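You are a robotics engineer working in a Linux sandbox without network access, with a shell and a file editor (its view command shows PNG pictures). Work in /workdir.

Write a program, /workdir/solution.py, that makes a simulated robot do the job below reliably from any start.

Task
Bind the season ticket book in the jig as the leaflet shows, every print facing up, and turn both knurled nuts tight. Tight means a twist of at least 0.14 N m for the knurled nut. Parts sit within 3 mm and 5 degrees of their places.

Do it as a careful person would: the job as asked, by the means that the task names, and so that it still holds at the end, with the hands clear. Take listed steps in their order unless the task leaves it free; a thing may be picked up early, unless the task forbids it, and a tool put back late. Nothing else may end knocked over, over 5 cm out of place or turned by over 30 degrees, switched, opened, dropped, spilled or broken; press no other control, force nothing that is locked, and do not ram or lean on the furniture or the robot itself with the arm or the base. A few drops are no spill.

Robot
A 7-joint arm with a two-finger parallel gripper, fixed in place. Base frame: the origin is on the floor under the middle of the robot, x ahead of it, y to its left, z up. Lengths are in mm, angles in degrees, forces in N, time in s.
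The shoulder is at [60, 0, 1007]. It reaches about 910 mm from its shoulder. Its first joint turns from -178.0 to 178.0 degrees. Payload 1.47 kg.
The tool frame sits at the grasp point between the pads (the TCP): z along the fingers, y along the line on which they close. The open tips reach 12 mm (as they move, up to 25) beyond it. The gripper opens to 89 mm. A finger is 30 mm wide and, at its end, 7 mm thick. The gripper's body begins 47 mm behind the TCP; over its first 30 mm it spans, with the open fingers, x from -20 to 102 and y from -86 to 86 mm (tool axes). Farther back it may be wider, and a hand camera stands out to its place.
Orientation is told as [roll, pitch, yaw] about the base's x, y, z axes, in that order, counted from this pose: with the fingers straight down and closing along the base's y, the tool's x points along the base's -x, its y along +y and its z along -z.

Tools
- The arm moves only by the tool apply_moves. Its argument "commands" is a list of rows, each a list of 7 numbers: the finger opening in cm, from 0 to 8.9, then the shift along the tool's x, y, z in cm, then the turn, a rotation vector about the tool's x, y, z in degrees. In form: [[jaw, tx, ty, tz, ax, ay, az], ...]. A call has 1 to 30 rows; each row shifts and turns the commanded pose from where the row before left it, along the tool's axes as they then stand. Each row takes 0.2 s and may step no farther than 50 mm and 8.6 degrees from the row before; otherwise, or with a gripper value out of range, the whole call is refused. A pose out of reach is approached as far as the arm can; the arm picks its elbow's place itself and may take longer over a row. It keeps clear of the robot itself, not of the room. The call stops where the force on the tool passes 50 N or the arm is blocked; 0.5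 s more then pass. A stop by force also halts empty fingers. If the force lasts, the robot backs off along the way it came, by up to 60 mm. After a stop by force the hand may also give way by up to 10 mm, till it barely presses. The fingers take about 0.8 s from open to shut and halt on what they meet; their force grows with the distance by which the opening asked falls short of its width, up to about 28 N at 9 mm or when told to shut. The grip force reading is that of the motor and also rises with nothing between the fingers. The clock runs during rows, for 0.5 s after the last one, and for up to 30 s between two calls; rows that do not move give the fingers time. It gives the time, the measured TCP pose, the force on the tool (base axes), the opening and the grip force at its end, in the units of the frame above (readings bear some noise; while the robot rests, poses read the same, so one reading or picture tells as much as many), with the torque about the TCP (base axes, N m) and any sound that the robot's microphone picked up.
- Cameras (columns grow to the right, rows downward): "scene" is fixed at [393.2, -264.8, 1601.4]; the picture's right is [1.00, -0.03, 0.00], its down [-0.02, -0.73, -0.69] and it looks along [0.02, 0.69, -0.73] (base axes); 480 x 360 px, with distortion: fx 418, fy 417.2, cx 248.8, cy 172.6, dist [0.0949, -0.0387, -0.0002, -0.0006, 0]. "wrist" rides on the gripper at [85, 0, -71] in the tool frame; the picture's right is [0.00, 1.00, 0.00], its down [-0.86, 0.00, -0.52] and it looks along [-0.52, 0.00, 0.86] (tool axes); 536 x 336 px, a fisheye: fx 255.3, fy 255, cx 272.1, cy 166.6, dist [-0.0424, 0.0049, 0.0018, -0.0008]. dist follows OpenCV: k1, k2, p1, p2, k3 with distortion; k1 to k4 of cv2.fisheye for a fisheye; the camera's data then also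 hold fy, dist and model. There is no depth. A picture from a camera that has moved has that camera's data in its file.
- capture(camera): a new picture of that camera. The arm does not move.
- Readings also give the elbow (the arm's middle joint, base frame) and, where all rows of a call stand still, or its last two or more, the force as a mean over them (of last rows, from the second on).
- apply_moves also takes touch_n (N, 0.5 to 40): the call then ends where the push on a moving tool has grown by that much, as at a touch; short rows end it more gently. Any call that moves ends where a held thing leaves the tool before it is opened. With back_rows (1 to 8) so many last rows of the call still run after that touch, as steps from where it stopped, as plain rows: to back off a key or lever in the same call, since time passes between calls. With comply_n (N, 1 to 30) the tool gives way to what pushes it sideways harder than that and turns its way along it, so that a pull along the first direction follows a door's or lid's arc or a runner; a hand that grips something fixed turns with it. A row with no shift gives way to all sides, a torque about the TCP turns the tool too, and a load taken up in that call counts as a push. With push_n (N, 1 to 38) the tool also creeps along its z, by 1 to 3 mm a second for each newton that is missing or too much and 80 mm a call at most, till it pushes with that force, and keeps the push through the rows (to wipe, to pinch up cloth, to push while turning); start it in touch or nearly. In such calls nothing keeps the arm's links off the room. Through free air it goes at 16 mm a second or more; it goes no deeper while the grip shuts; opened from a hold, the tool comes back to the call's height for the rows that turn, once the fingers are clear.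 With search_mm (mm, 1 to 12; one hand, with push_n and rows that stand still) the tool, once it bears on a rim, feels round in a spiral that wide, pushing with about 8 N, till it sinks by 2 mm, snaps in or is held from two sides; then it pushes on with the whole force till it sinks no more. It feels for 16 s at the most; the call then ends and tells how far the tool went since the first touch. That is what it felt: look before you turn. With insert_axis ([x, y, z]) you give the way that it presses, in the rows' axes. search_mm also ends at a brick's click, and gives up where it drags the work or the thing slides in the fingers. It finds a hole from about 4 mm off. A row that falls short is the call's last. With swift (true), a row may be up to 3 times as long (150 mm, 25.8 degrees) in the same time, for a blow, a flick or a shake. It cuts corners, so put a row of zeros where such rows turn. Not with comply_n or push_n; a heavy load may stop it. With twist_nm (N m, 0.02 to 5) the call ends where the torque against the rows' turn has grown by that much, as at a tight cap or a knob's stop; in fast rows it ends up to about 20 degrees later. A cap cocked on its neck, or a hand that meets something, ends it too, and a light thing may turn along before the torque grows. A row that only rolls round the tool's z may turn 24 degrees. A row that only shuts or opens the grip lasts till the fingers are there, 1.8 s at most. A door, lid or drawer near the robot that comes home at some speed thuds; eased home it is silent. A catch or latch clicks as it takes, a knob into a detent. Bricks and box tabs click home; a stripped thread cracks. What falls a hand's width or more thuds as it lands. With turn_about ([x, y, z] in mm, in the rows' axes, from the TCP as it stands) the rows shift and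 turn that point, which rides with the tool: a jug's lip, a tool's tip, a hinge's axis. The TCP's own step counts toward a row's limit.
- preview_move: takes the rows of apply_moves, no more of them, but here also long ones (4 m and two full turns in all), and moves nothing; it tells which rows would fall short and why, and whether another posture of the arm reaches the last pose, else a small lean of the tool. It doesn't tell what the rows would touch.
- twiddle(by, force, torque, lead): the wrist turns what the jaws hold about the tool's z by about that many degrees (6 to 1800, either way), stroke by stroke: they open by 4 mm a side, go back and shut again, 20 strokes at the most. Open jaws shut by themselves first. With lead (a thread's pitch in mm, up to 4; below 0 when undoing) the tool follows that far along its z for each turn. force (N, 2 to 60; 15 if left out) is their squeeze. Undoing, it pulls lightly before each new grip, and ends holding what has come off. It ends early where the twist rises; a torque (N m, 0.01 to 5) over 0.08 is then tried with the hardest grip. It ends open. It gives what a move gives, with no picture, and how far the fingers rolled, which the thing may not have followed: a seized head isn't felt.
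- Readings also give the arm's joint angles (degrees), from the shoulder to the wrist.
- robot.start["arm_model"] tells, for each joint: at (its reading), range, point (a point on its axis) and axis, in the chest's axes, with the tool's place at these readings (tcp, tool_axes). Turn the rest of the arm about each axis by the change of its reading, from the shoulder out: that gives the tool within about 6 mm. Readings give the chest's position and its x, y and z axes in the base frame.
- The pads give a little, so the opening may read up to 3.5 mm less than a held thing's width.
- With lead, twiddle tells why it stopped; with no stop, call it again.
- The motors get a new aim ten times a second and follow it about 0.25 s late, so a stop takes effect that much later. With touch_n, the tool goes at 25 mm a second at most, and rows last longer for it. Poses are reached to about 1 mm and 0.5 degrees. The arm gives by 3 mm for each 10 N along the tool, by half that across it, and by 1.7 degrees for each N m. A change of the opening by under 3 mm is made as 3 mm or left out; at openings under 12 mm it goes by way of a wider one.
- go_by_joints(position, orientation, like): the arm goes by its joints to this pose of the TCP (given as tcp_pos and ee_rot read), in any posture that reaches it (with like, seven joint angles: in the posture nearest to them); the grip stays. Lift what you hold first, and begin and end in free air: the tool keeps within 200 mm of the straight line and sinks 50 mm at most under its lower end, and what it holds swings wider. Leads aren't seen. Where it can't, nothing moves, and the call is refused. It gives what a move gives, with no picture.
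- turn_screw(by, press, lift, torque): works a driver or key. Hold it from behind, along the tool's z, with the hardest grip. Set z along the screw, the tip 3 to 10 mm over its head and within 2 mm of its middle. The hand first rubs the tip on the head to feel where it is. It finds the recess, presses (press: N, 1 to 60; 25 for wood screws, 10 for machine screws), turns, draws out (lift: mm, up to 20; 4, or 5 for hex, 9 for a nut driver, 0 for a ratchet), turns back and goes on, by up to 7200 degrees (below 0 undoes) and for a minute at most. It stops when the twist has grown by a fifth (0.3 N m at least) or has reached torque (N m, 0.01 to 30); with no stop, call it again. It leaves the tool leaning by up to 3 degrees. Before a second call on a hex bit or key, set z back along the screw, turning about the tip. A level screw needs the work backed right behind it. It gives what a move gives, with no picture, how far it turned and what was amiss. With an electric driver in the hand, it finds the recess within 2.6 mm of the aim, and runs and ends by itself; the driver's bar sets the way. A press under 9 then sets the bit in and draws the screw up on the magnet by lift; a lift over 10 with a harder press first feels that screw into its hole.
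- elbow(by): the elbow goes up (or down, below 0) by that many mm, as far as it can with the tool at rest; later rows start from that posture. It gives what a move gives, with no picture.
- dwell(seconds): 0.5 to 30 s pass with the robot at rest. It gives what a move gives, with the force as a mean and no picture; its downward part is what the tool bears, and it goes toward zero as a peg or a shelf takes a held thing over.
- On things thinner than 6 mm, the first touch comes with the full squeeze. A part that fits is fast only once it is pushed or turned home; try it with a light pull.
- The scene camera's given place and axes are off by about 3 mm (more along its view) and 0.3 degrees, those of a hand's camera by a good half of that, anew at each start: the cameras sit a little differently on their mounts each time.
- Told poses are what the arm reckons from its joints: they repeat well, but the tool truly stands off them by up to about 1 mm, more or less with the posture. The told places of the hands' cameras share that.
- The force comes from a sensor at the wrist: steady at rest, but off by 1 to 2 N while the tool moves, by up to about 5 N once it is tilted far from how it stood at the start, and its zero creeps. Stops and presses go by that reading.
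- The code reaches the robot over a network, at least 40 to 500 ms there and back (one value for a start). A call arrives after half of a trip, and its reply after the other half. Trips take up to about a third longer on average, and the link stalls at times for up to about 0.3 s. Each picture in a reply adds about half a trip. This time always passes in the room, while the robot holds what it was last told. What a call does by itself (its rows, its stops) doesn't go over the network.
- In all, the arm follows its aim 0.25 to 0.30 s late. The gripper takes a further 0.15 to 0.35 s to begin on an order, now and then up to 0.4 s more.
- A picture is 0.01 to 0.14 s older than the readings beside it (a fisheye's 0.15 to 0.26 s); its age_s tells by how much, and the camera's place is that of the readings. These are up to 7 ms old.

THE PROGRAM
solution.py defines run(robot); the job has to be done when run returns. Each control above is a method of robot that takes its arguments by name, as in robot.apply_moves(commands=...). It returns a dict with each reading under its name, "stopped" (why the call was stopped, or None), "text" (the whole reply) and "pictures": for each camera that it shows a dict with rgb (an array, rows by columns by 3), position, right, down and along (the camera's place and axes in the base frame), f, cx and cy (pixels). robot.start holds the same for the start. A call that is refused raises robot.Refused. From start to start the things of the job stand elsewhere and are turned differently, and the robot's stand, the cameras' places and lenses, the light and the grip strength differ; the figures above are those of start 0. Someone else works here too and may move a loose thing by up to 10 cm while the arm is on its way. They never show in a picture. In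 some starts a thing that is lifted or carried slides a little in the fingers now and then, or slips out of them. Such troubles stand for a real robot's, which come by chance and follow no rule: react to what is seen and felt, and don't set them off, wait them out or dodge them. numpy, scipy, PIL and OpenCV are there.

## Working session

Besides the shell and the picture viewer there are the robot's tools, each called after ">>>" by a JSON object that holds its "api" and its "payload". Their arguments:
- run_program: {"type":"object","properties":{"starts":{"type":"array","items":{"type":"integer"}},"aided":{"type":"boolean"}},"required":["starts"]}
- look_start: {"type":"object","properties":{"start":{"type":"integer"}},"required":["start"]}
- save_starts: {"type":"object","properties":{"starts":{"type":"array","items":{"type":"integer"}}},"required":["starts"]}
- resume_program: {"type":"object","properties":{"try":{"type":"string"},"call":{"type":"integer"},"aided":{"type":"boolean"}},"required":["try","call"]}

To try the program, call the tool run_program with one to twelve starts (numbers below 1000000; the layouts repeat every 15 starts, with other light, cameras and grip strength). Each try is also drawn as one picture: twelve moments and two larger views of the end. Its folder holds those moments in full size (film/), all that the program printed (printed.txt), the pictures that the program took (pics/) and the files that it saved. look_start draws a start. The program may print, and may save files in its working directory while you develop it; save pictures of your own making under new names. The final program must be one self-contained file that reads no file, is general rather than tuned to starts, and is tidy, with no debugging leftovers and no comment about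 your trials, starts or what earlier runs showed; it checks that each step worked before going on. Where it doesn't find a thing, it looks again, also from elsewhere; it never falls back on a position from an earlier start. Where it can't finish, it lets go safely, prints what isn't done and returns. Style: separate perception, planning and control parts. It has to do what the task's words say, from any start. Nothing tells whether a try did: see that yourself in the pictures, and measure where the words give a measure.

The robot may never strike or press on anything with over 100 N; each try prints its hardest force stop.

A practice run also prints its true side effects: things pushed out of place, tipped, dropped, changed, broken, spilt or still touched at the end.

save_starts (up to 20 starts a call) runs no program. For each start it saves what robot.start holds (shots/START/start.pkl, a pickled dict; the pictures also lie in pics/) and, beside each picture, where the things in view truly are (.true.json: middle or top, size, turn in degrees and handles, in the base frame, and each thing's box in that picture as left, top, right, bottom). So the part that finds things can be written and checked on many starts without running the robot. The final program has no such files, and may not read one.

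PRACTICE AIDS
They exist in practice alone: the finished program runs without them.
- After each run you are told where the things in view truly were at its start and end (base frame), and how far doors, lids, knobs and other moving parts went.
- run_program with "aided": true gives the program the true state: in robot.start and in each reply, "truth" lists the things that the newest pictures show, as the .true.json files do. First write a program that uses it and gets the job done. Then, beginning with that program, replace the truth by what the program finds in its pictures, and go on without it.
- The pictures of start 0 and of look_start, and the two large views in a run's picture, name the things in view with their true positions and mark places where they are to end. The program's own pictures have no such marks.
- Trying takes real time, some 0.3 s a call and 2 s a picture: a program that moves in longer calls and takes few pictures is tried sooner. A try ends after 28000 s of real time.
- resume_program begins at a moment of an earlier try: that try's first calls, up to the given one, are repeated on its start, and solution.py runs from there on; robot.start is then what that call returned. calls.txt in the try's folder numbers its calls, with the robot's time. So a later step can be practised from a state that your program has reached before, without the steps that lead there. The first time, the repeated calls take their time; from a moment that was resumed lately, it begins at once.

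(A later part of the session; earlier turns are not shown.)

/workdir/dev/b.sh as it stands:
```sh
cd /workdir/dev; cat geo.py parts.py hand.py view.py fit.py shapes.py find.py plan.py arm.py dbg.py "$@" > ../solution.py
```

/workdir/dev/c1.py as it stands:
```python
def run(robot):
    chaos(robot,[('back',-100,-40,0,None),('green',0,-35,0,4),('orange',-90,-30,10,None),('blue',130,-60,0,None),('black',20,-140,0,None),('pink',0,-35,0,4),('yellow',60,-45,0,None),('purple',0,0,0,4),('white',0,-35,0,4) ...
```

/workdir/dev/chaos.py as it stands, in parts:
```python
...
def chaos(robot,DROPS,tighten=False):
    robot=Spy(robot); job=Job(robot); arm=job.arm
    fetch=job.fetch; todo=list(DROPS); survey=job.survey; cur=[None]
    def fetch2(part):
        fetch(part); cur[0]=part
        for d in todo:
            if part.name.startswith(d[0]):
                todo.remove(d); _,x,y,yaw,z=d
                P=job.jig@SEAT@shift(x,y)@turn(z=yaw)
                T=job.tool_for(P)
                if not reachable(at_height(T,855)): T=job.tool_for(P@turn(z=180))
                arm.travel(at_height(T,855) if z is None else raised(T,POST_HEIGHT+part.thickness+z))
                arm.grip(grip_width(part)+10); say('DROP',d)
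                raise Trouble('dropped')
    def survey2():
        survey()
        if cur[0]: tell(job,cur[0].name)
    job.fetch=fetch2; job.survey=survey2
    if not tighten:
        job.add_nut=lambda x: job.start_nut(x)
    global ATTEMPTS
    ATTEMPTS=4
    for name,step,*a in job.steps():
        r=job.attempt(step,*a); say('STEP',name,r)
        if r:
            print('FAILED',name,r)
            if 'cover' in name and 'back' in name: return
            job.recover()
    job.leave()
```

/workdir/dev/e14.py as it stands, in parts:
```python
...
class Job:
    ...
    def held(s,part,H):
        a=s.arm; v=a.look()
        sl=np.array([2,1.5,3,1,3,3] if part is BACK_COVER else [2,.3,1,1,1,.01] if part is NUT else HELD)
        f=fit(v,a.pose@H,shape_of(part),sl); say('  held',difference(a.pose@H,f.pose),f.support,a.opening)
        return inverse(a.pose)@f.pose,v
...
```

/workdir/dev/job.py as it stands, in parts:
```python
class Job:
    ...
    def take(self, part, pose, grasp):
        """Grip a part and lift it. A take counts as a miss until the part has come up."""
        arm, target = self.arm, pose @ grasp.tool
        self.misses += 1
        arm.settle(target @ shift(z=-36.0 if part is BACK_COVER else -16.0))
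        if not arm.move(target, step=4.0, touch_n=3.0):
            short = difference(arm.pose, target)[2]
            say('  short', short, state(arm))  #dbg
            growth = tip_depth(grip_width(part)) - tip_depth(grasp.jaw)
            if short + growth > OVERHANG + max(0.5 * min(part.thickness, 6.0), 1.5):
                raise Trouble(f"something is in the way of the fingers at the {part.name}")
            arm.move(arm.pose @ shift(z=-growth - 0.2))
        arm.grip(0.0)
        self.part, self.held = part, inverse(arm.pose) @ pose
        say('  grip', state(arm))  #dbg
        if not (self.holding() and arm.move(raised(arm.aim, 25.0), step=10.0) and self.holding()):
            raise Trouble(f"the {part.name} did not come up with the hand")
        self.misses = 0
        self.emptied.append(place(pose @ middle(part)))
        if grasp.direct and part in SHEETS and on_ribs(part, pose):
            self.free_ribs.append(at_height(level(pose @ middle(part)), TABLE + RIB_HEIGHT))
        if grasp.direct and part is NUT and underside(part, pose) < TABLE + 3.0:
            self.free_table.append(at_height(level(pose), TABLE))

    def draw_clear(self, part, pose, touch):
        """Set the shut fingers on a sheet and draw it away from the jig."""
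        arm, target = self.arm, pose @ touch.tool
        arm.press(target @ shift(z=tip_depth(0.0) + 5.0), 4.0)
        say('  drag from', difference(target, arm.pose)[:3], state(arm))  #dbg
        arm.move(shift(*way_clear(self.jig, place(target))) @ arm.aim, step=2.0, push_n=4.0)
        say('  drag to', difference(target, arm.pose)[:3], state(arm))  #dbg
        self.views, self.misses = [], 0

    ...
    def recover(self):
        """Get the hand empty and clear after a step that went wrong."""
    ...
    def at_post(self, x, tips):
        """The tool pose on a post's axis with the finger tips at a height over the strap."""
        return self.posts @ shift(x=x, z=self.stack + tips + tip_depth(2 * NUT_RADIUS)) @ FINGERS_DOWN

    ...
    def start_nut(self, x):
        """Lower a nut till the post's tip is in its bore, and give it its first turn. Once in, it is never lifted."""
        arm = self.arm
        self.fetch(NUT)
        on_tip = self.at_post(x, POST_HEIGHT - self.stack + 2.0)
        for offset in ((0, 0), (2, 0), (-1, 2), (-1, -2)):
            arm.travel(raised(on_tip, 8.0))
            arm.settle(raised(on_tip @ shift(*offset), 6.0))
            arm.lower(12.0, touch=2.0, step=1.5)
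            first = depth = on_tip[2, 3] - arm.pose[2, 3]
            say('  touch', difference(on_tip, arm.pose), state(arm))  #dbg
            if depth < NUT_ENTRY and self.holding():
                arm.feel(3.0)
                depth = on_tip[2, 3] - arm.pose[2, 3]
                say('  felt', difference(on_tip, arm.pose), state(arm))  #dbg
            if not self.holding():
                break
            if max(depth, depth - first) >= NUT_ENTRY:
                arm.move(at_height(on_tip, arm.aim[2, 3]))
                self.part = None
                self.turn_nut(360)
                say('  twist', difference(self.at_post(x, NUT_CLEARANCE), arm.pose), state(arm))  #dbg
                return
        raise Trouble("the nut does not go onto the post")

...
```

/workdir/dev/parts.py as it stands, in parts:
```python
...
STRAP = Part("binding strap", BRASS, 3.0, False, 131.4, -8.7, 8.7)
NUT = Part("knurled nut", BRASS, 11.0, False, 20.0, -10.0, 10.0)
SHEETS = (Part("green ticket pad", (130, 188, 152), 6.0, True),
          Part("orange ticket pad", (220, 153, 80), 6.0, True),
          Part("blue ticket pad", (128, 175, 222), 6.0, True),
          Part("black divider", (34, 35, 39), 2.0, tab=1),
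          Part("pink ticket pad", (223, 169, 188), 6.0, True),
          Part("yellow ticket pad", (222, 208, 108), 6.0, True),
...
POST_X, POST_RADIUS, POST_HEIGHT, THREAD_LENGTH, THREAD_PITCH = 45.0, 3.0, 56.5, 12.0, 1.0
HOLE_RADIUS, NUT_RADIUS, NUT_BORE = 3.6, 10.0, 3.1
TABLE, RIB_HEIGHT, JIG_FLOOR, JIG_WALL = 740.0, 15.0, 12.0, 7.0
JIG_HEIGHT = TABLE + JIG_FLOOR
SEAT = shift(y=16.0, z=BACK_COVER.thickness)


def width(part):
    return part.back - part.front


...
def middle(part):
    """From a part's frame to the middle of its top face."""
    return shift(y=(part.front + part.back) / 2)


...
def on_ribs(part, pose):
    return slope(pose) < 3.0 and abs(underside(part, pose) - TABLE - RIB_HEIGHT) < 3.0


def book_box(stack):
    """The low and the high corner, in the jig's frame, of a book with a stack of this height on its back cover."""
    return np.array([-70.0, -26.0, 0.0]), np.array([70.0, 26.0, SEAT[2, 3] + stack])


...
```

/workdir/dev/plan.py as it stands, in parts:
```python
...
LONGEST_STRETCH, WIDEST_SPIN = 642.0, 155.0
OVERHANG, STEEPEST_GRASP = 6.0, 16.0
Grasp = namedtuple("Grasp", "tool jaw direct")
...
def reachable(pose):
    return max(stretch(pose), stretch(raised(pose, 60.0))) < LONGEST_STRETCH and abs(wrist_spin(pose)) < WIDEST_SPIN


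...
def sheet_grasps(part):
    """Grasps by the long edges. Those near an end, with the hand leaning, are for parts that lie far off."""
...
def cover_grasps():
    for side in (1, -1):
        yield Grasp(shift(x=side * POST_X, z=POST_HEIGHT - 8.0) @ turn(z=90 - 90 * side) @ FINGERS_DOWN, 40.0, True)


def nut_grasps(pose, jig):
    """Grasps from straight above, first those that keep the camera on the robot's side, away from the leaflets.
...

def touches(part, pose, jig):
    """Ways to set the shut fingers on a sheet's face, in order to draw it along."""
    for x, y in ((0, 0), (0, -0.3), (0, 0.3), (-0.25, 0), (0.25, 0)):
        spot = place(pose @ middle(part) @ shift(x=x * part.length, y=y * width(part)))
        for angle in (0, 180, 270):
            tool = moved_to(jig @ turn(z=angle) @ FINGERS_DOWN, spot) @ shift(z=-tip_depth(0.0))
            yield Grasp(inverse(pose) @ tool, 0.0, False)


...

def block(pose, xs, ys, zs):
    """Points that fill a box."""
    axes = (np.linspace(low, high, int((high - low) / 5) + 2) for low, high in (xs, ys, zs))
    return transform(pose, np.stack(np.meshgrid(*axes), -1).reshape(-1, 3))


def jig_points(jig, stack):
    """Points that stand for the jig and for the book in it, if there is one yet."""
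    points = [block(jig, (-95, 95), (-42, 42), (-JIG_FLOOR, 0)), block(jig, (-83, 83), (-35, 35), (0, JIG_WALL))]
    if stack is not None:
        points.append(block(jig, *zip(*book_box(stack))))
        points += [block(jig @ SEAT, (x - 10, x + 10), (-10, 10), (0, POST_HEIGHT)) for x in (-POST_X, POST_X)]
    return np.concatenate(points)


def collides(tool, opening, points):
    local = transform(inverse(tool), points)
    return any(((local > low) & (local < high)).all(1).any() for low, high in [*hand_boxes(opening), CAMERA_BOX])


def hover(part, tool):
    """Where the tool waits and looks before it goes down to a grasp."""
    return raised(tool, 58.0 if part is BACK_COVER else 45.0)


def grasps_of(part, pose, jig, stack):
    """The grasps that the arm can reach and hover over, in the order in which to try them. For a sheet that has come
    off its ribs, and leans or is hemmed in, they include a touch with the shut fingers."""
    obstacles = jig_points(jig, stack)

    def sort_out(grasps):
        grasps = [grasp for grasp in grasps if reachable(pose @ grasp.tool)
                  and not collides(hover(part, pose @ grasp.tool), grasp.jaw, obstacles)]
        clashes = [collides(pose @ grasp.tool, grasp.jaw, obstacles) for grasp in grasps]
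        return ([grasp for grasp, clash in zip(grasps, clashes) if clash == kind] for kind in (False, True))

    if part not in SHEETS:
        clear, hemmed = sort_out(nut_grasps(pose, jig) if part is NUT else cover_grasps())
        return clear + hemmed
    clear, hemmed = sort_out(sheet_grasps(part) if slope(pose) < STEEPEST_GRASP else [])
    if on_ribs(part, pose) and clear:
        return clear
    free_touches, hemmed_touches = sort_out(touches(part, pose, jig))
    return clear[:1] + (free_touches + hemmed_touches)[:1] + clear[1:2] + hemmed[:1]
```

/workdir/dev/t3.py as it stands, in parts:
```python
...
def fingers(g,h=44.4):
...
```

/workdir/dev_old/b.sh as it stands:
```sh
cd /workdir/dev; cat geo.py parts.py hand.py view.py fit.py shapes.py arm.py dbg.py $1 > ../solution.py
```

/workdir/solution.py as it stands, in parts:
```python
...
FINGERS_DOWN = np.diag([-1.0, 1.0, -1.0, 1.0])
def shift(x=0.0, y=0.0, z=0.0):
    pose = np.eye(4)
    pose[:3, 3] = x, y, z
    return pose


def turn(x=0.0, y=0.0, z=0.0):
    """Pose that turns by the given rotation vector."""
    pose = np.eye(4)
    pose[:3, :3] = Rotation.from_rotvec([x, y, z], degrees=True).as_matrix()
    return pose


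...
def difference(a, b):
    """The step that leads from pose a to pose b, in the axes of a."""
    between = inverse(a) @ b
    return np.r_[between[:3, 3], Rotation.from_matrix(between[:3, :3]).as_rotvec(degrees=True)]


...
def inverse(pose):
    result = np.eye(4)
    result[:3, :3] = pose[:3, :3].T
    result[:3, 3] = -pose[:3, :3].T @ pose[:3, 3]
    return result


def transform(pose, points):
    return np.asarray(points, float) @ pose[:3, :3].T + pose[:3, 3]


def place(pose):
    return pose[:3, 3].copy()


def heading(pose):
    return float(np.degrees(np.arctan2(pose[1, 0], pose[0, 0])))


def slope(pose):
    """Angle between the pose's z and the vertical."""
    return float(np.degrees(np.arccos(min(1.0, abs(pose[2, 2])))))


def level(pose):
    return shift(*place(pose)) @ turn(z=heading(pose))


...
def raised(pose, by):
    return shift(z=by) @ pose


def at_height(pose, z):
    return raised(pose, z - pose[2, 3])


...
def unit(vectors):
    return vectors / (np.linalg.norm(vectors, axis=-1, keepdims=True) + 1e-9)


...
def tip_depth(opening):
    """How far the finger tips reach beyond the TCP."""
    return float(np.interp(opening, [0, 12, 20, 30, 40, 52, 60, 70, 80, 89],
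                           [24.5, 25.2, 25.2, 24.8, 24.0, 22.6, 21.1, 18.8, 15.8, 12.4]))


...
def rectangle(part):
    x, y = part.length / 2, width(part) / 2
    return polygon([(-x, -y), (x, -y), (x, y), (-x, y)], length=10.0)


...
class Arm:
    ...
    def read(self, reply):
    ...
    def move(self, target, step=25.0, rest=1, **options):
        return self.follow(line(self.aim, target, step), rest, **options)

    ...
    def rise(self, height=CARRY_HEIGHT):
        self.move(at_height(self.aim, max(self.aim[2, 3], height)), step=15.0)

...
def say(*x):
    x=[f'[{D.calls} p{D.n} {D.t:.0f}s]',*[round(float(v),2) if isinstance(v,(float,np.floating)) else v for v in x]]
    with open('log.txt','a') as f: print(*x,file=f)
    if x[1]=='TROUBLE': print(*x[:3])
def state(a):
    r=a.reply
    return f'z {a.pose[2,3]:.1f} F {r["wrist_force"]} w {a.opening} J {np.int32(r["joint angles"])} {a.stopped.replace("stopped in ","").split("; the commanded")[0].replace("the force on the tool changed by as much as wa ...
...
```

```bash
cd /workdir/dev; cp plan.py plan_old.txt; cp job.py job_old.txt; python3 - <<'E'
import re
s=open('plan.py').read()
a=s.index('def touches('); b=s.index('def block(')
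s=s[:a]+'''def shortfall(part):
    """By how much the fingers may stop above their grasp and still hold a part."""
    return (0.0 if part is NUT else OVERHANG) + max(part.thickness / 2, 1.5)


def way_clear(part, pose, jig):
    """The level shift that draws a sheet off what it leans on, or else away from the jig."""
    outline = transform(inverse(jig) @ pose @ middle(part), rectangle(part).points).reshape(-1, 3)[:, :2]
    needs = np.r_[JIG_BASE - outline.min(0), JIG_BASE + outline.max(0)] + FINGER_ROOM
    outward = (jig[:3, 0], jig[:3, 1], -jig[:3, 0], -jig[:3, 1])[np.argmin(needs)]
    return (unit(pose[:3, 2] * [1, 1, 0]) if slope(pose) > LEANING else outward) * np.clip(needs.min(), 30.0, 60.0)


def touches(part, pose, way):
    """Places for the shut fingers on a sheet's face, to draw it along a way. A sheet that leans would jam if it were
    pressed below its support, so its highest places come first."""
    face, x, y = pose @ middle(part), part.length / 2 - 4.0, width(part) / 2 - 3.0
    spots = transform(face, [(a * x, b * y, 0) for a in np.linspace(-1, 1, 11) for b in np.linspace(-1, 1, 11)])
    along = turn(z=np.degrees(np.arctan2(way[1], way[0])))
    for spot in sorted(spots, key=lambda p: np.tan(np.radians(LEANING)) * np.linalg.norm(p - place(face)) - p[2])[:50]:
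        for angle, half_tip in ((0, 15.0), (180, 15.0), (90, 7.0), (270, 7.0)):
            tips = shift(*spot + unit(way) * half_tip * (slope(pose) > LEANING)) @ along @ turn(z=angle) @ FINGERS_DOWN
            yield Grasp(inverse(pose) @ tips @ shift(z=-tip_depth(0.0)), 0.0, False)


'''+s[b:]
a=s.index('def jig_points('); b=s.index('def collides(')
s=s[:a]+'''def jig_points(jig, stack):
    """Points that stand for the jig and for the book in it, if there is one yet."""
    points = [block(jig, *zip(-JIG_BASE, JIG_BASE), (-JIG_FLOOR, 0))]
    points += [block(jig, ends, (-35, 35), (0, JIG_WALL)) for ends in ((-83, -40), (40, 83))]
    if stack is not None:
        points.append(block(jig, *zip(*book_box(stack))))
        points += [block(jig @ SEAT, (x - 10, x + 10), (-10, 10), (0, POST_HEIGHT)) for x in (-POST_X, POST_X)]
    return np.concatenate(points)


'''+s[b:]
a=s.index('def grasps_of(')
s=s[:a]+'''def sort_out(grasps, part, pose, obstacles, lift=0.0):
    """Of the grasps that the arm can reach and hover over: those that are clear, if lifted, and those that are not."""
    grasps = [grasp for grasp in grasps if reachable(pose @ grasp.tool)
              and not collides(hover(part, pose @ grasp.tool), grasp.jaw, obstacles)]
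    clashes = [collides(raised(pose @ grasp.tool, lift), grasp.jaw, obstacles) for grasp in grasps]
    return ([grasp for grasp, clash in zip(grasps, clashes) if clash == kind] for kind in (False, True))


def grasps_of(part, pose, jig, stack):
    """The grasps in the order in which to try them. For a sheet that has come off its ribs they are of different
    kinds, and one of them is a mere touch with the shut fingers."""
    fixed = jig_points(jig, stack)
    if part not in SHEETS:
        clear, hemmed = sort_out(nut_grasps(pose, jig) if part is NUT else cover_grasps(), part, pose, fixed)
        return clear + hemmed
    table = block(at_height(level(pose), TABLE), (-90, 90), (-90, 60), (0, 0))
    grasps = sheet_grasps(part) if slope(pose) < STEEPEST_GRASP else []
    clear, hemmed = sort_out(grasps, part, pose, np.r_[fixed, table], shortfall(part))
    if on_ribs(part, pose) and clear:
        return clear[:2] + other_places(clear)
    free_touches, hemmed_touches = sort_out(touches(part, pose, way_clear(part, pose, jig)), part, pose, fixed)
    return clear[:1] + other_places(clear)[:1] + (free_touches + hemmed_touches)[:1] + hemmed[:1]


def other_places(grasps):
    """The grasps that take hold elsewhere than the first."""
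    return [grasp for grasp in grasps if abs(grasp.tool[0, 3] - grasps[0].tool[0, 3]) > 25.0]
'''
s=s.replace('OVERHANG, STEEPEST_GRASP = 6.0, 16.0','OVERHANG, FINGER_ROOM = 6.0, 32.0\nLEANING, STEEPEST_GRASP = 6.0, 28.0')
open('plan.py','w').write(s)
s=open('parts.py').read()
s=s.replace('JIG_HEIGHT = TABLE + JIG_FLOOR\n','JIG_HEIGHT = TABLE + JIG_FLOOR\nJIG_BASE = np.array([95.0, 42.0])\n')
open('parts.py','w').write(s)
s=open('job.py').read()
s=s.replace('if short + growth > OVERHANG + max(0.5 * min(part.thickness, 6.0), 1.5):','if short + growth > shortfall(part):')
s=s.replace('''        arm.move(shift(*way_clear(self.jig, place(target))) @ arm.aim, step=2.0, push_n=4.0)
        say('  drag to', difference(target, arm.pose)[:3], state(arm))  #dbg
''','''        arm.move(shift(*way_clear(part, pose, self.jig)) @ arm.aim, step=1.5, push_n=5.0)
        say('  drag to', difference(target, arm.pose)[:3], state(arm))  #dbg
        arm.rise()
''')
s=s.replace('"""Set the shut fingers on a sheet and draw it away from the jig."""','"""Set the shut fingers on a sheet and draw it to where it lies flat and free."""')
s=s.replace('''        on_tip = self.at_post(x, POST_HEIGHT - self.stack + 2.0)
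''','''        protruding = self.held[2, 3] + NUT.thickness - tip_depth(2 * NUT_RADIUS)
        on_tip = self.at_post(x, POST_HEIGHT - self.stack + protruding)
''')
open('job.py','w').write(s)
E
cat b.sh; cat lib.py | head -30
cat > t28.py <<'E'
import sys,time; sys.path.insert(0,'/workdir')
from solution import *
jig=shift(395.8,396.6,752)@turn(z=-45.09)
def P(part,x,y,z,yaw,roll,pitch=0): return jig@shift(x,y,z)@turn(z=yaw)@turn(x=roll)@turn(y=pitch)@shift(z=part.thickness/2)@inverse(middle(part))
g,b,w=SHEETS[0],SHEETS[3],SHEETS[7]
for n,part,pose,stack in [('green',g,P(g,0,-44,4,0,32),0),('green tall',g,P(g,0,-50,3,0,29),36),('orange',g,P(g,-89,-38,13,6,13),0),('pink',g,P(g,0,-34,15,0,5),8),
  ('white',w,P(w,3,-46,5,-4,37),38),('table',g,P(g,0,-75,-9,0,0),8),('table free',b,P(b,0,-110,-11,0,0),8),('strap',STRAP,P(STRAP,-122,25,-10.5,98,0),43),
  ('end on',g,P(g,110,0,8,10,0,18),20),('base',g,P(g,0,-64,-3,0,13),20),('base div',b,P(b,0,-64,-5,0,13),20),('back',g,P(g,0,55,2,0,-28),20),('ribs',g,P(g,230,0,6,0,0),20)]:
    t=time.time(); G=grasps_of(part,pose,jig,stack)
    print(n,'way',jig[:3,:3].T@way_clear(part,pose,jig),f'{time.time()-t:.1f}s')
    for x in G[:5]:
        T=inverse(jig)@pose@x.tool@shift(z=tip_depth(x.jaw)); print('    jaw',x.jaw,x.direct,place(T),round(heading(T)),round(slope(T)))
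E
sh b.sh job.py; python3 t28.py
```

```text
cd /workdir/dev; cat geo.py parts.py hand.py view.py fit.py shapes.py find.py plan.py arm.py dbg.py "$@" > ../solution.py
import sys,pickle,os,json
D="/workdir/dev"
for _n in os.environ.get('PARTS','geo parts hand view fit shapes find plan').split(): exec(compile(open(f'{D}/{_n}.py').read(),f'{D}/{_n}.py','exec'))
def loadv(f,mount=None):
    d=pickle.load(open(f,'rb'))
    if 'pic' in d: v=View(d['pic'],d['tool'],d['mount'] if mount is None else mount,d['opening'])
    else:
        T=shift(*d['p']); T[:3,:3]=d['R']; v=View(d['pictures']['wrist'],T,mount,d.get('w',89))
    v.truth=d.get('truth'); v.name=os.path.basename(f)[:-4]; v.d=d
    return v
def draw(v,items,scale=3,crop=True,pad=25):
    im=cv2.resize(np.uint8(v.image[...,::-1]),None,fx=scale,fy=scale,interpolation=cv2.INTER_CUBIC)
    allp=[]
    for pose,o in items:
        P=transform(pose,o.points); uv=v.project(P); sh=v.shows(P)
        for q,s in zip(uv.reshape(-1,2),sh.ravel()):
            c=(q+.5)*scale-.5
            if np.abs(c).max()<5000: cv2.circle(im,(int(round(c[0])),int(round(c[1]))),1 if scale>3 else 0,(255,0,255) if s else (255,255,0),-1); allp.append(c)
    if crop and allp:
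        a=np.array(allp); lo=np.maximum(a.min(0)-pad*scale,0).astype(int); hi=(a.max(0)+pad*scale).astype(int)
        im=im[lo[1]:hi[1],lo[0]:hi[0]]
    return im
def tile(out,ims,cols):
    ims=[i for i in ims if i.size]
    h=max(i.shape[0] for i in ims); w=max(i.shape[1] for i in ims)
    ims=[cv2.copyMakeBorder(i,0,h-i.shape[0],0,w-i.shape[1],cv2.BORDER_CONSTANT) for i in ims]
    while len(ims)%cols: ims.append(ims[0]*0)
    cv2.imwrite(out,np.vstack([np.hstack(ims[i:i+cols]) for i in range(0,len(ims),cols)]))
np.set_printoptions(precision=2,suppress=True,linewidth=170)
green way [  0.   -50.46   0.  ] 0.3s
    jaw 0.0 False [ -0.   -41.08  18.73] 90 0
green tall way [  0.   -45.29   0.  ] 0.4s
    jaw 0.0 False [ -0.   -46.34  16.77] 90 0
orange way [  6.27 -59.67   0.  ] 0.3s
    jaw 64.0 True [-89.15 -36.58   6.82] -174 13
    jaw 64.0 False [-138.22  -41.97    7.81] 4 15
    jaw 0.0 False [-89.7 -31.3  21.1] 96 0
pink way [  0. -60.   0.] 0.4s
    jaw 64.0 True [  0.   -33.45   8.68] 180 5
    jaw 0.0 False [  0.   -34.26  17.99] 90 0
white way [ -3.69 -52.73   0.  ] 0.4s
    jaw 0.0 False [ 29.53 -45.08  19.64] 86 0
table way [  0. -30.   0.] 0.4s
    jaw 0.0 False [  0. -75.  -6.] 90 0
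    jaw 64.0 True [  0.   -75.   -15.35] -180 0
table free way [  0. -30.   0.] 0.4s
    jaw 64.0 True [  -0.   -110.    -15.35] -180 0
    jaw 64.0 False [ -49.37 -110.    -14.33] 0 8
    jaw 0.0 False [   0. -110.  -10.] 90 0
    jaw 64.0 False [ -50.33 -110.    -11.95] 0 30
strap way [-30.   0.   0.] 0.5s
    jaw 0.0 False [-122.   25.   -9.] 0 0
    jaw 29.4 True [-122.     25.    -17.62] 98 0
end on way [59.09 10.42  0.  ] 0.4s
    jaw 64.0 True [108.07  -0.34   1.96] -170 18
    jaw 64.0 False [154.62   7.87 -12.32] -170 26
    jaw 0.0 False [ 64.67 -12.66  31.25] -170 0
    jaw 64.0 False [62.14 -8.44 18.19] 10 10
base way [  0.   -34.66   0.  ] 0.4s
    jaw 0.0 False [  0.   -57.26   5.1 ] 90 0
    jaw 64.0 True [ -0.   -62.57  -9.18] -180 13
base div way [  0.   -35.11   0.  ] 0.4s
    jaw 0.0 False [  0.   -61.3    0.11] 90 0
    jaw 64.0 True [  0.   -63.02  -9.24] -180 13
back way [ 0.   40.55  0.  ] 0.4s
    jaw 0.0 False [-0.   51.1  15.45] 90 0
    jaw 64.0 True [ 0.   52.02 -3.6 ] -180 28
ribs way [30. -0.  0.] 0.1s
    jaw 64.0 True [230.     0.    -0.35] -180 0
    jaw 64.0 True [230.     0.    -0.35] 0 0
    jaw 64.0 False [279.37   0.     0.67] -180 8
    jaw 64.0 False [180.63   0.     0.67] 0 8
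    jaw 64.0 False [279.69   0.     1.5 ] -180 15
```

```bash
cd /workdir/dev; python3 - <<'E'
s=open('job.py').read()
s=s.replace('''        if not arm.move(target, step=4.0, touch_n=3.0):
            short''','''        if not arm.move(target, step=4.0, touch_n=3.0):
            say('  first short', difference(arm.pose, target)[2], state(arm))  #dbg
            if difference(arm.pose, target)[2] > shortfall(part):
                arm.move(target, step=4.0, touch_n=3.0)
            short''')
open('job.py','w').write(s)
s=open('chaos.py').read()
s=s.replace("if 'cover' in name and 'back' in name: return\n            job.recover()","break").replace('ATTEMPTS=4','ATTEMPTS=5')
open('chaos.py','w').write(s)
open('c1.py','w').write('''def run(robot):
    chaos(robot,[('green',0,-35,0,4),('orange',-90,-30,10,None),('black',0,-35,0,4),('pink',100,-50,20,None),('yellow',0,-35,0,4),('white',0,-35,0,4),('front',-60,-20,0,None),('binding',0,-35,0,4),('knurled',70,-72,0,None)])
''')
E
sh b.sh job.py chaos.py c1.py; cd ..; python3 -c "import solution"
```

```text
(no output)
```

>>> {"api": "run_program", "payload": {"starts": [20], "aided": true}}

```text
start 20: the program ran to its end; ended at 2087 s after 847 calls; force stops 0; side effects: none; picture: runs/032_start20/film.png
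truly, at the start (base frame, mm): back cover middle [225.0, 527.0, 785.0], turned -74.0 degrees; green ticket pad middle [555.0, 272.0, 758.0], turned -45.0 degrees; orange ticket pad middle [48.0, 645.0, 758.0], turned -57.0 degrees; blue ticket pad middle [737.0, 214.0, 758.0], turned -45.0 degrees; black divider middle [611.0, 88.0, 756.0], turned -45.0 degrees; pink ticket pad middle [195.0, 738.0, 758.0], turned -57.0 degrees; yellow ticket pad middle [494.0, 211.0, 758.0], turned -45.0 degrees; purple ticket pad middle [139.0, 501.0, 758.0], turned -57.0 degrees; white divider middle [118.0, 690.0, 756.0], turned -57.0 degrees; front cover middle [675.0, 152.0, 756.0], turned -45.0 degrees; binding strap middle [286.0, 595.0, 756.0], turned -57.0 degrees; knurled nut middle [417.0, 178.0, 745.0], turned 68.0 degrees; knurled nut middle [486.0, 505.0, 745.0], turned -112.0 degrees; ribbed board middle [615.0, 212.0, 747.0], turned -45.0 degrees
truly, at the end (base frame, mm): back cover middle [432.0, 432.0, 782.0], turned -45.0 degrees; green ticket pad middle [432.0, 432.0, 759.0], turned -45.0 degrees; orange ticket pad middle [432.0, 432.0, 765.0], turned -45.0 degrees; blue ticket pad middle [432.0, 432.0, 771.0], turned -45.0 degrees; black divider middle [385.0, 387.0, 748.0], turned -45.0 degrees; pink ticket pad middle [433.0, 432.0, 778.0], turned -45.0 degrees; yellow ticket pad middle [422.0, 423.0, 784.0], turned -45.0 degrees; purple ticket pad middle [432.0, 432.0, 790.0], turned -45.0 degrees; front cover middle [675.0, 152.0, 756.0], turned -45.0 degrees; binding strap middle [286.0, 595.0, 756.0], turned -57.0 degrees; knurled nut middle [417.0, 178.0, 745.0], turned 68.0 degrees; knurled nut middle [486.0, 505.0, 745.0], turned -112.0 degrees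; box leaflet middle [750.0, 432.0, 873.0], turned 135.0 degrees; ticket book leaflet middle [421.0, 768.0, 873.0], turned -43.0 degrees; ribbed board middle [615.0, 212.0, 747.0], turned -45.0 degrees; ribbed board middle [167.0, 620.0, 747.0], turned -57.0 degrees
truly, parts that move: teal box right back ear turns from 90 (shut) to 0 (open) degrees: 0 at the start, 0 to 0 on the way, 0 at the end; teal box right side turns from 90 (shut) to 0 (open) degrees: 0 at the start, 0 to 0 on the way, 0 at the end
[49 p11 98s] TROUBLE dropped
[139 p35 300s] TROUBLE dropped
[208 p46 458s] TROUBLE dropped
[303 p75 667s] TROUBLE dropped
[324 p82 711s] TROUBLE something is in the way of the fingers at the pink ticket pad
[387 p94 840s] TROUBLE dropped
[410 p102 886s] TROUBLE something is in the way of the fingers at the yellow ticket pad
[431 p109 930s] TROUBLE something is in the way of the fingers at the yellow ticket pad
[528 p135 1141s] TROUBLE the top of the book is -2 mm from where it should be
[568 p144 1231s] TROUBLE the top of the book is -2 mm from where it should be
[605 p152 1306s] TROUBLE the top of the book is -2 mm from where it should be
[668 p174 1468s] TROUBLE the white divider was not found within reach
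[710 p194 1651s] TROUBLE the white divider was not found within reach
[756 p216 1836s] TROUBLE the white divider was not found within reach
[800 p237 1969s] TROUBLE the white divider was not found within reach
[844 p258 2080s] TROUBLE the white divider was not found within reach
FAILED put on the white divider the white divider was not found within reach
```

```bash
cd /workdir; cat runs/032_start20/log.txt | sed -e 's/ J \[[^]]*\]//' | cut -c1-150 | grep -v -e ' lead ' -e 'measure' -e ' posts ' | head -150
```

```text
[15 p7 33s] jig [429.73 431.89 752.17] -45.37 0.91
[15 p7 33s] STEP find the jig None
[23 p8 48s]   grip z 805.9 F [0.4, 0.0, 0.4] w 5.9 
[26 p9 53s]   held [ 1.24 -0.29 -0.04 -0.28  0.31 -0.4 ] 0.92 moved -0.04
[31 p9 61s]   cover at [ 0.47  1.22 -0.54  0.06  0.08 -0.21] z 803.0 F [0.6, -0.8, 2.1] w 5.9 
[34 p10 65s]   seated [ 0.04  0.35 -0.97  0.43 -0.53 -0.08] 0.91
[38 p10 75s]   bed -0.4 z 779.8 F [-1.7, -2.5, 5.7] w 0.0 
[38 p10 75s] STEP lay the back cover into the jig None
[46 p11 92s]   grip z 771.3 F [-0.2, -0.1, 0.3] w 52.1 
[49 p11 98s] DROP ('green', 0, -35, 0, 4)
[49 p11 98s] TROUBLE dropped z 832.8 F [0.0, -0.1, 0.1] w 61.6 
[63 p17 121s]    TRUTH green ticket pad [  1.15 -51.34   2.  ] yaw 0.37 tilt 25
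[71 p19 149s]   drag from [ 1.58 -1.63  0.92] z 789.0 F [1.0, 0.1, 4.4] w 0.0 
[73 p19 157s]   drag to [-41.74  -1.66  19.96] z 769.7 F [1.9, 1.8, 5.3] w 0.0 
[86 p25 178s]    TRUTH green ticket pad [  1.32 -76.8   -9.  ] yaw 0.37 tilt 0
[92 p26 201s]   drag from [ 2.18 -0.52  0.3 ] z 769.8 F [-0.2, 0.1, 3.6] w 0.0 
[93 p26 206s]   drag to [-26.24   0.52   0.19] z 769.8 F [1.3, 0.9, 5.0] w 0.0 
[106 p32 226s]    TRUTH green ticket pad [   2.2  -104.37   -9.  ] yaw 1.37 tilt 0
[113 p33 246s]   first short 3.43 z 759.7 F [0.1, -0.9, 1.2] w 64.1 row 5: touch
[113 p33 246s]   short 3.43 z 759.7 F [0.1, -0.9, 1.2] w 64.1 row 5: touch
[115 p33 250s]   grip z 762.3 F [0.3, -0.1, 0.2] w 52.1 
[118 p34 254s]   held [ 0.62 -0.5   0.22 -0.51 -0.15 -0.44] 0.93 moved 0.03
[123 p34 263s]   lower: room 0.52 below tips 55.9 z 778.1 F [-0.2, -0.2, 0.5] w 52.1 row 17: touch
[128 p34 276s]   bed -0.2 z 785.6 F [-2.3, -2.4, 6.0] w 0.0 
[128 p34 276s] STEP put on the green ticket pad None
[136 p35 293s]   grip z 771.9 F [0.0, 0.3, 0.2] w 52.1 
[139 p35 300s] DROP ('orange', -90, -30, 10, None)
[139 p35 300s] TROUBLE dropped z 856.1 F [-0.2, 0.2, 0.1] w 61.9 
[153 p41 323s]    TRUTH orange ticket pad [-86.67 -29.29  10.  ] yaw 7.37 tilt 11
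[161 p42 345s]   grip z 777.3 F [-0.4, 0.1, 3.6] w 52.1 
[164 p43 349s]   held [ 0.37  1.07 -0.08 -0.98 -0.39 -0.36] 0.78 moved 0.01
[169 p43 357s]   lower: room 34.72 below tips 12.6 z 818.3 F [0.4, -0.2, -0.3] w 52.1 row 6: touch
[170 p43 372s]   feel: room -0.68 [ 1.6  -0.39] z 782.9 F [-0.2, 0.3, 1.2] w 52.1 row 2: it sank and bears again, or is held from two sides
[175 p43 384s]   bed -0.2 z 791.4 F [-2.1, -1.8, 7.0] w 0.0 
[175 p43 384s] STEP put on the orange ticket pad None
[183 p44 401s]   grip z 771.7 F [0.1, 0.1, 0.6] w 52.1 
[186 p45 406s]   held [ 0.24 -0.1  -0.23 -0.26 -0.3  -0.14] 0.93 moved 0.05
[191 p45 413s]   lower: room 38.32 below tips 1.08 z 827.9 F [0.2, 0.1, 0.3] w 52.1 row 3: touch
[192 p45 422s]   feel: room -0.78 [0.65 0.09] z 788.8 F [-0.1, -0.4, 1.3] w 52.1 row 2: it sank and bears again, or is held from two sides
[197 p45 434s]   bed -0.2 z 797.2 F [-1.5, -1.6, 6.4] w 0.0 
[197 p45 434s] STEP put on the blue ticket pad None
[205 p46 451s]   grip z 770.9 F [0.0, -0.4, 0.2] w 52.1 
[208 p46 458s] DROP ('black', 0, -35, 0, 4)
[208 p46 458s] TROUBLE dropped z 830.8 F [0.3, 0.0, 0.3] w 61.9 
[222 p52 481s]    TRUTH black divider [ -0.31 -44.28   7.  ] yaw 3.37 tilt 40
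[240 p61 524s]    TRUTH black divider [ -0.31 -44.28   7.  ] yaw 3.37 tilt 40
[258 p70 566s]    TRUTH black divider [ -0.31 -44.28   7.  ] yaw 3.37 tilt 40
[266 p71 595s]   grip z 771.1 F [-0.2, -0.2, 0.1] w 52.1 
[269 p72 600s]   held [-0.62  0.17  0.71 -0.46  0.58  0.11] 0.7 moved 0.03
[274 p72 609s]   lower: room -0.08 below tips 32.09 z 795.5 F [0.2, -0.1, 0.7] w 52.1 row 11: touch
[279 p72 620s]   bed 0.4 z 799.6 F [-1.9, -2.1, 5.7] w 0.0 
[279 p72 620s] STEP put on the black divider None
[287 p73 637s]   grip z 772.3 F [0.2, -0.4, 2.6] w 52.1 
[289 p74 638s]   held [-0.29 -0.1   0.02 -0.13  0.14 -0.25] 0.93 moved 0.04
[291 p74 646s]   put aside [ 0.03  1.48  0.04  0.05 -0.12  0.32] z 772.9 F [0.9, 0.3, 0.6] w 52.1 row 7: touch
[300 p75 661s]   grip z 771.4 F [0.4, 0.0, 0.6] w 52.1 
[303 p75 667s] DROP ('pink', 100, -50, 20, None)
[303 p75 667s] TROUBLE dropped z 854.9 F [0.1, -0.1, 0.4] w 61.6 
[317 p81 691s]    TRUTH pink ticket pad [105.15 -59.86   5.  ] yaw 22.37 tilt 14
[324 p82 711s]   first short 8.8 z 778.8 F [1.2, -0.2, 0.9] w 64.1 row 4: touch
[324 p82 711s]   short 8.8 z 778.8 F [1.2, -0.2, 0.9] w 64.1 row 4: touch
[324 p82 711s] TROUBLE something is in the way of the fingers at the pink ticket pad z 778.8 F [1.2, -0.2, 0.9] w 64.1 row 4: touch
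[338 p88 736s]    TRUTH pink ticket pad [105.15 -59.86   5.  ] yaw 23.37 tilt 14
[347 p90 761s]   first short 6.08 z 783.3 F [0.5, -0.5, 0.9] w 64.1 row 5: touch
[347 p90 761s]   short 6.08 z 783.3 F [0.5, -0.5, 0.9] w 64.1 row 5: touch
[349 p90 764s]   grip z 785.3 F [1.0, -0.6, 0.6] w 52.1 
[351 p91 766s]   held [ 0.19  0.25  0.06 -1.08  0.32 -0.09] 0.94 moved 0.01
[353 p91 772s]   put aside [ 0.1  -0.6   1.07 -0.3   0.1  -0.2 ] z 781.9 F [0.5, -0.6, 1.4] w 52.1 row 7: touch
[362 p92 786s]   grip z 772.0 F [0.1, -0.3, 0.0] w 52.1 
[365 p93 790s]   held [ 0.02  0.16 -0.29 -0.65 -0.2  -0.16] 0.82 moved 0.0
[370 p93 797s]   lower: room 30.02 below tips 0.48 z 827.6 F [0.2, -0.4, 0.0] w 52.1 row 3: touch
[371 p93 806s]   feel: room 0.72 [2.92 0.48] z 798.3 F [-0.1, -0.7, 1.3] w 52.1 row 2: it sank and bears again, or is held from two sides
[376 p93 817s]   bed 0.6 z 806.2 F [-1.1, -2.2, 5.6] w 0.0 
[376 p93 817s] STEP put on the pink ticket pad None
[384 p94 833s]   grip z 772.9 F [0.4, -0.2, 0.4] w 52.1 
[387 p94 840s] DROP ('yellow', 0, -35, 0, 4)
[387 p94 840s] TROUBLE dropped z 833.4 F [0.2, -0.4, 0.5] w 61.9 
[401 p100 862s]    TRUTH yellow ticket pad [ -2.22 -76.12  -1.  ] yaw 0.37 tilt 17
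[410 p102 886s]   first short 7.02 z 771.1 F [0.8, -1.2, 1.3] w 64.1 row 4: touch
[410 p102 886s]   short 7.02 z 771.1 F [0.8, -1.2, 1.3] w 64.1 row 4: touch
[410 p102 886s] TROUBLE something is in the way of the fingers at the yellow ticket pad z 771.1 F [0.8, -1.2, 1.3] w 64.1 row 4: touch
[424 p108 910s]    TRUTH yellow ticket pad [ -2.22 -76.12  -1.  ] yaw 0.37 tilt 17
[431 p109 930s]   first short 7.08 z 771.2 F [0.5, 0.2, 1.1] w 64.1 row 4: touch
[431 p109 930s]   short 7.08 z 771.2 F [0.5, 0.2, 1.1] w 64.1 row 4: touch
[431 p109 930s] TROUBLE something is in the way of the fingers at the yellow ticket pad z 771.2 F [0.5, 0.2, 1.1] w 64.1 row 4: touch
[445 p115 954s]    TRUTH yellow ticket pad [ -2.22 -76.12  -1.  ] yaw 0.37 tilt 17
[453 p117 984s]   drag from [ 0.27 -0.26  3.63] z 781.7 F [-0.4, -1.2, 3.6] w 0.0 
[454 p117 989s]   drag to [-29.01  -0.37  10.22] z 775.1 F [-0.2, -0.9, 4.6] w 0.0 
[467 p123 1009s]    TRUTH yellow ticket pad [  -2.73 -106.53   -7.  ] yaw 0.37 tilt 5
[474 p124 1030s]   first short 4.68 z 764.4 F [-0.1, -1.2, 2.3] w 63.6 row 5: touch
[474 p124 1030s]   short 4.68 z 764.4 F [-0.1, -1.2, 2.3] w 63.6 row 5: touch
[476 p124 1033s]   grip z 766.9 F [0.0, -0.5, 0.7] w 52.1 
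[479 p125 1037s]   held [-0.1   0.54  0.31 -0.26 -0.13 -0.21] 0.9 moved 0.05
[484 p125 1045s]   lower: room 19.73 below tips 10.69 z 824.4 F [0.1, -0.4, 1.1] w 52.1 row 6: touch
[485 p125 1050s]   feel: room 1.93 [0.38 0.04] z 806.6 F [0.2, -0.9, 1.6] w 52.1 row 2: it sank and bears again, or is held from two sides
[490 p125 1061s]   bed 0.5 z 812.7 F [-0.8, -2.3, 6.9] w 0.0 
[490 p125 1061s] STEP put on the yellow ticket pad None
[507 p133 1090s]    TRUTH yellow ticket pad [ 0.11  0.27 33.  ] yaw 0.37 tilt 0
[515 p134 1113s]   grip z 771.6 F [0.1, -0.6, 0.6] w 52.1 
[518 p135 1118s]   held [ 0.18 -0.06  0.28 -0.42 -0.1  -0.24] 0.93 moved 0.02
[522 p135 1125s]   lower: room 6.72 below tips 12.06 z 816.3 F [0.7, 0.0, 1.3] w 52.1 row 7: touch
[523 p135 1130s]   feel: room -0.48 [ 1.57 -0.01] z 809.1 F [0.7, 0.5, 1.5] w 52.1 row 2: it sank and bears again, or is held from two sides
[528 p135 1141s]   bed -1.8 z 816.9 F [-1.3, -1.5, 7.1] w 0.0 
[528 p135 1141s] TROUBLE the top of the book is -2 mm from where it should be z 816.9 F [-1.3, -1.5, 7.1] w 0.0 
[542 p141 1164s]    TRUTH purple ticket pad [ 0.82 -0.44 38.  ] yaw 0.37 tilt 0
[552 p143 1191s]   grip z 807.7 F [1.9, -1.2, 3.1] w 52.1 
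[555 p144 1194s]   held [ 0.03  0.28 -1.05 -0.21 -1.09 -0.18] 0.85 moved 0.02
[560 p144 1202s]   lower: room 18.42 below tips 1.93 z 828.0 F [-1.0, -0.5, 0.1] w 52.1 row 4: touch
[561 p144 1212s]   feel: room 11.02 [-0.8  -2.79] z 820.6 F [-0.8, -1.4, 0.2] w 52.1 row 2: it sank and bears again, or is held from two sides
[562 p144 1213s]   lower: room 11.02 below tips 9.31 z 820.6 F [-0.5, -1.3, 0.6] w 52.1 row 2: touch
[563 p144 1220s]   feel: room -0.88 [  0.28 -12.51] z 808.7 F [-0.6, 0.1, 2.0] w 52.1 row 2: it sank and bears again, or is held from two sides
[568 p144 1231s]   bed -1.7 z 817.0 F [-1.2, -1.7, 6.1] w 0.0 
[568 p144 1231s] TROUBLE the top of the book is -2 mm from where it should be z 817.0 F [-1.2, -1.7, 6.1] w 0.0 
[582 p150 1254s]    TRUTH purple ticket pad [  2.35 -18.81  38.  ] yaw 0.37 tilt 0
[589 p151 1274s]   first short 3.28 z 807.3 F [-0.9, -1.0, 1.9] w 64.1 row 5: touch
[589 p151 1274s]   short 3.28 z 807.3 F [-0.9, -1.0, 1.9] w 64.1 row 5: touch
[591 p151 1278s]   grip z 810.0 F [0.2, -0.2, 0.8] w 52.1 
[594 p152 1281s]   held [ 0.43  0.66  0.35  0.38  0.   -0.12] 0.9 moved -0.02
[599 p152 1288s]   lower: room 23.82 below tips 0.6 z 833.4 F [0.4, 0.1, 1.0] w 52.1 row 3: touch
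[600 p152 1295s]   feel: room 0.02 [1.7  0.79] z 809.6 F [0.4, -0.5, 1.2] w 52.1 row 2: it sank and bears again, or is held from two sides
[605 p152 1306s]   bed -1.7 z 817.0 F [-1.7, -1.3, 5.9] w 0.0 
[605 p152 1306s] TROUBLE the top of the book is -2 mm from where it should be z 817.0 F [-1.7, -1.3, 5.9] w 0.0 
[619 p158 1330s]    TRUTH purple ticket pad [ 1.52  0.28 38.  ] yaw 0.37 tilt 0
[626 p159 1350s]   first short 2.4 z 808.4 F [0.3, -0.3, 1.1] w 64.1 row 5: touch
[626 p159 1350s]   short 2.4 z 808.4 F [0.3, -0.3, 1.1] w 64.1 row 5: touch
[628 p159 1353s]   grip z 811.1 F [0.3, -0.4, 0.9] w 52.1 
[631 p160 1356s]   held [ 0.33 -0.12 -0.66  0.38 -0.5  -0.05] 0.98 moved -0.02
[634 p160 1361s]   lower: room 24.4 below tips 0.08 z 834.1 F [0.2, -0.5, 0.6] w 52.1 row 3: touch
[635 p160 1368s]   feel: room 1.1 [1.29 1.48] z 810.8 F [-0.2, -0.8, 1.2] w 52.1 row 2: it sank and bears again, or is held from two sides
[640 p160 1379s]   bed -0.4 z 818.3 F [-0.8, -2.1, 5.3] w 0.0 
[640 p160 1379s] STEP put on the purple ticket pad None
[654 p167 1417s]    TRUTH purple ticket pad [ 1.51  1.69 38.  ] yaw 0.37 tilt 0
[668 p174 1468s]    TRUTH purple ticket pad [ 1.51  1.69 38.  ] yaw 0.37 tilt 0
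[668 p174 1468s] TROUBLE the white divider was not found within reach z 1044.6 F [0.5, -0.8, 0.5] w 88.8 
[682 p180 1519s]    TRUTH purple ticket pad [ 1.51  1.69 38.  ] yaw 0.37 tilt 0
[696 p187 1569s]    TRUTH purple ticket pad [ 1.51  1.69 38.  ] yaw 0.37 tilt 0
[708 p193 1615s]    TRUTH purple ticket pad [ 1.51  1.69 38.  ] yaw 0.37 tilt 0
[710 p194 1651s] TROUBLE the white divider was not found within reach z 931.3 F [-0.1, -0.2, 0.8] w 88.8 
[724 p200 1680s]    TRUTH purple ticket pad [ 1.51  1.69 38.  ] yaw 0.37 tilt 0
[740 p208 1745s]    TRUTH purple ticket pad [ 1.51  1.69 38.  ] yaw 0.37 tilt 0
[754 p215 1801s]    TRUTH purple ticket pad [ 1.51  1.69 38.  ] yaw 0.37 tilt 0
[756 p216 1836s] TROUBLE the white divider was not found within reach z 853.2 F [0.1, 0.1, 0.5] w 63.6 
[770 p222 1861s]    TRUTH purple ticket pad [ 1.51  1.69 38.  ] yaw 0.37 tilt 0
[784 p229 1914s]    TRUTH purple ticket pad [ 1.51  1.69 38.  ] yaw 0.37 tilt 0
[796 p235 1940s]    TRUTH purple ticket pad [ 1.51  1.69 38.  ] yaw 0.37 tilt 0
[800 p237 1969s] TROUBLE the white divider was not found within reach z 854.3 F [0.0, -0.3, 0.5] w 63.6 
[814 p243 1990s]    TRUTH purple ticket pad [ 1.51  1.69 38.  ] yaw 0.37 tilt 0
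[828 p250 2029s]    TRUTH purple ticket pad [ 1.51  1.69 38.  ] yaw 0.37 tilt 0
[840 p256 2054s]    TRUTH purple ticket pad [ 1.51  1.69 38.  ] yaw 0.37 tilt 0
[844 p258 2080s] TROUBLE the white divider was not found within reach z 852.3 F [0.1, 0.2, 0.5] w 63.6 
```

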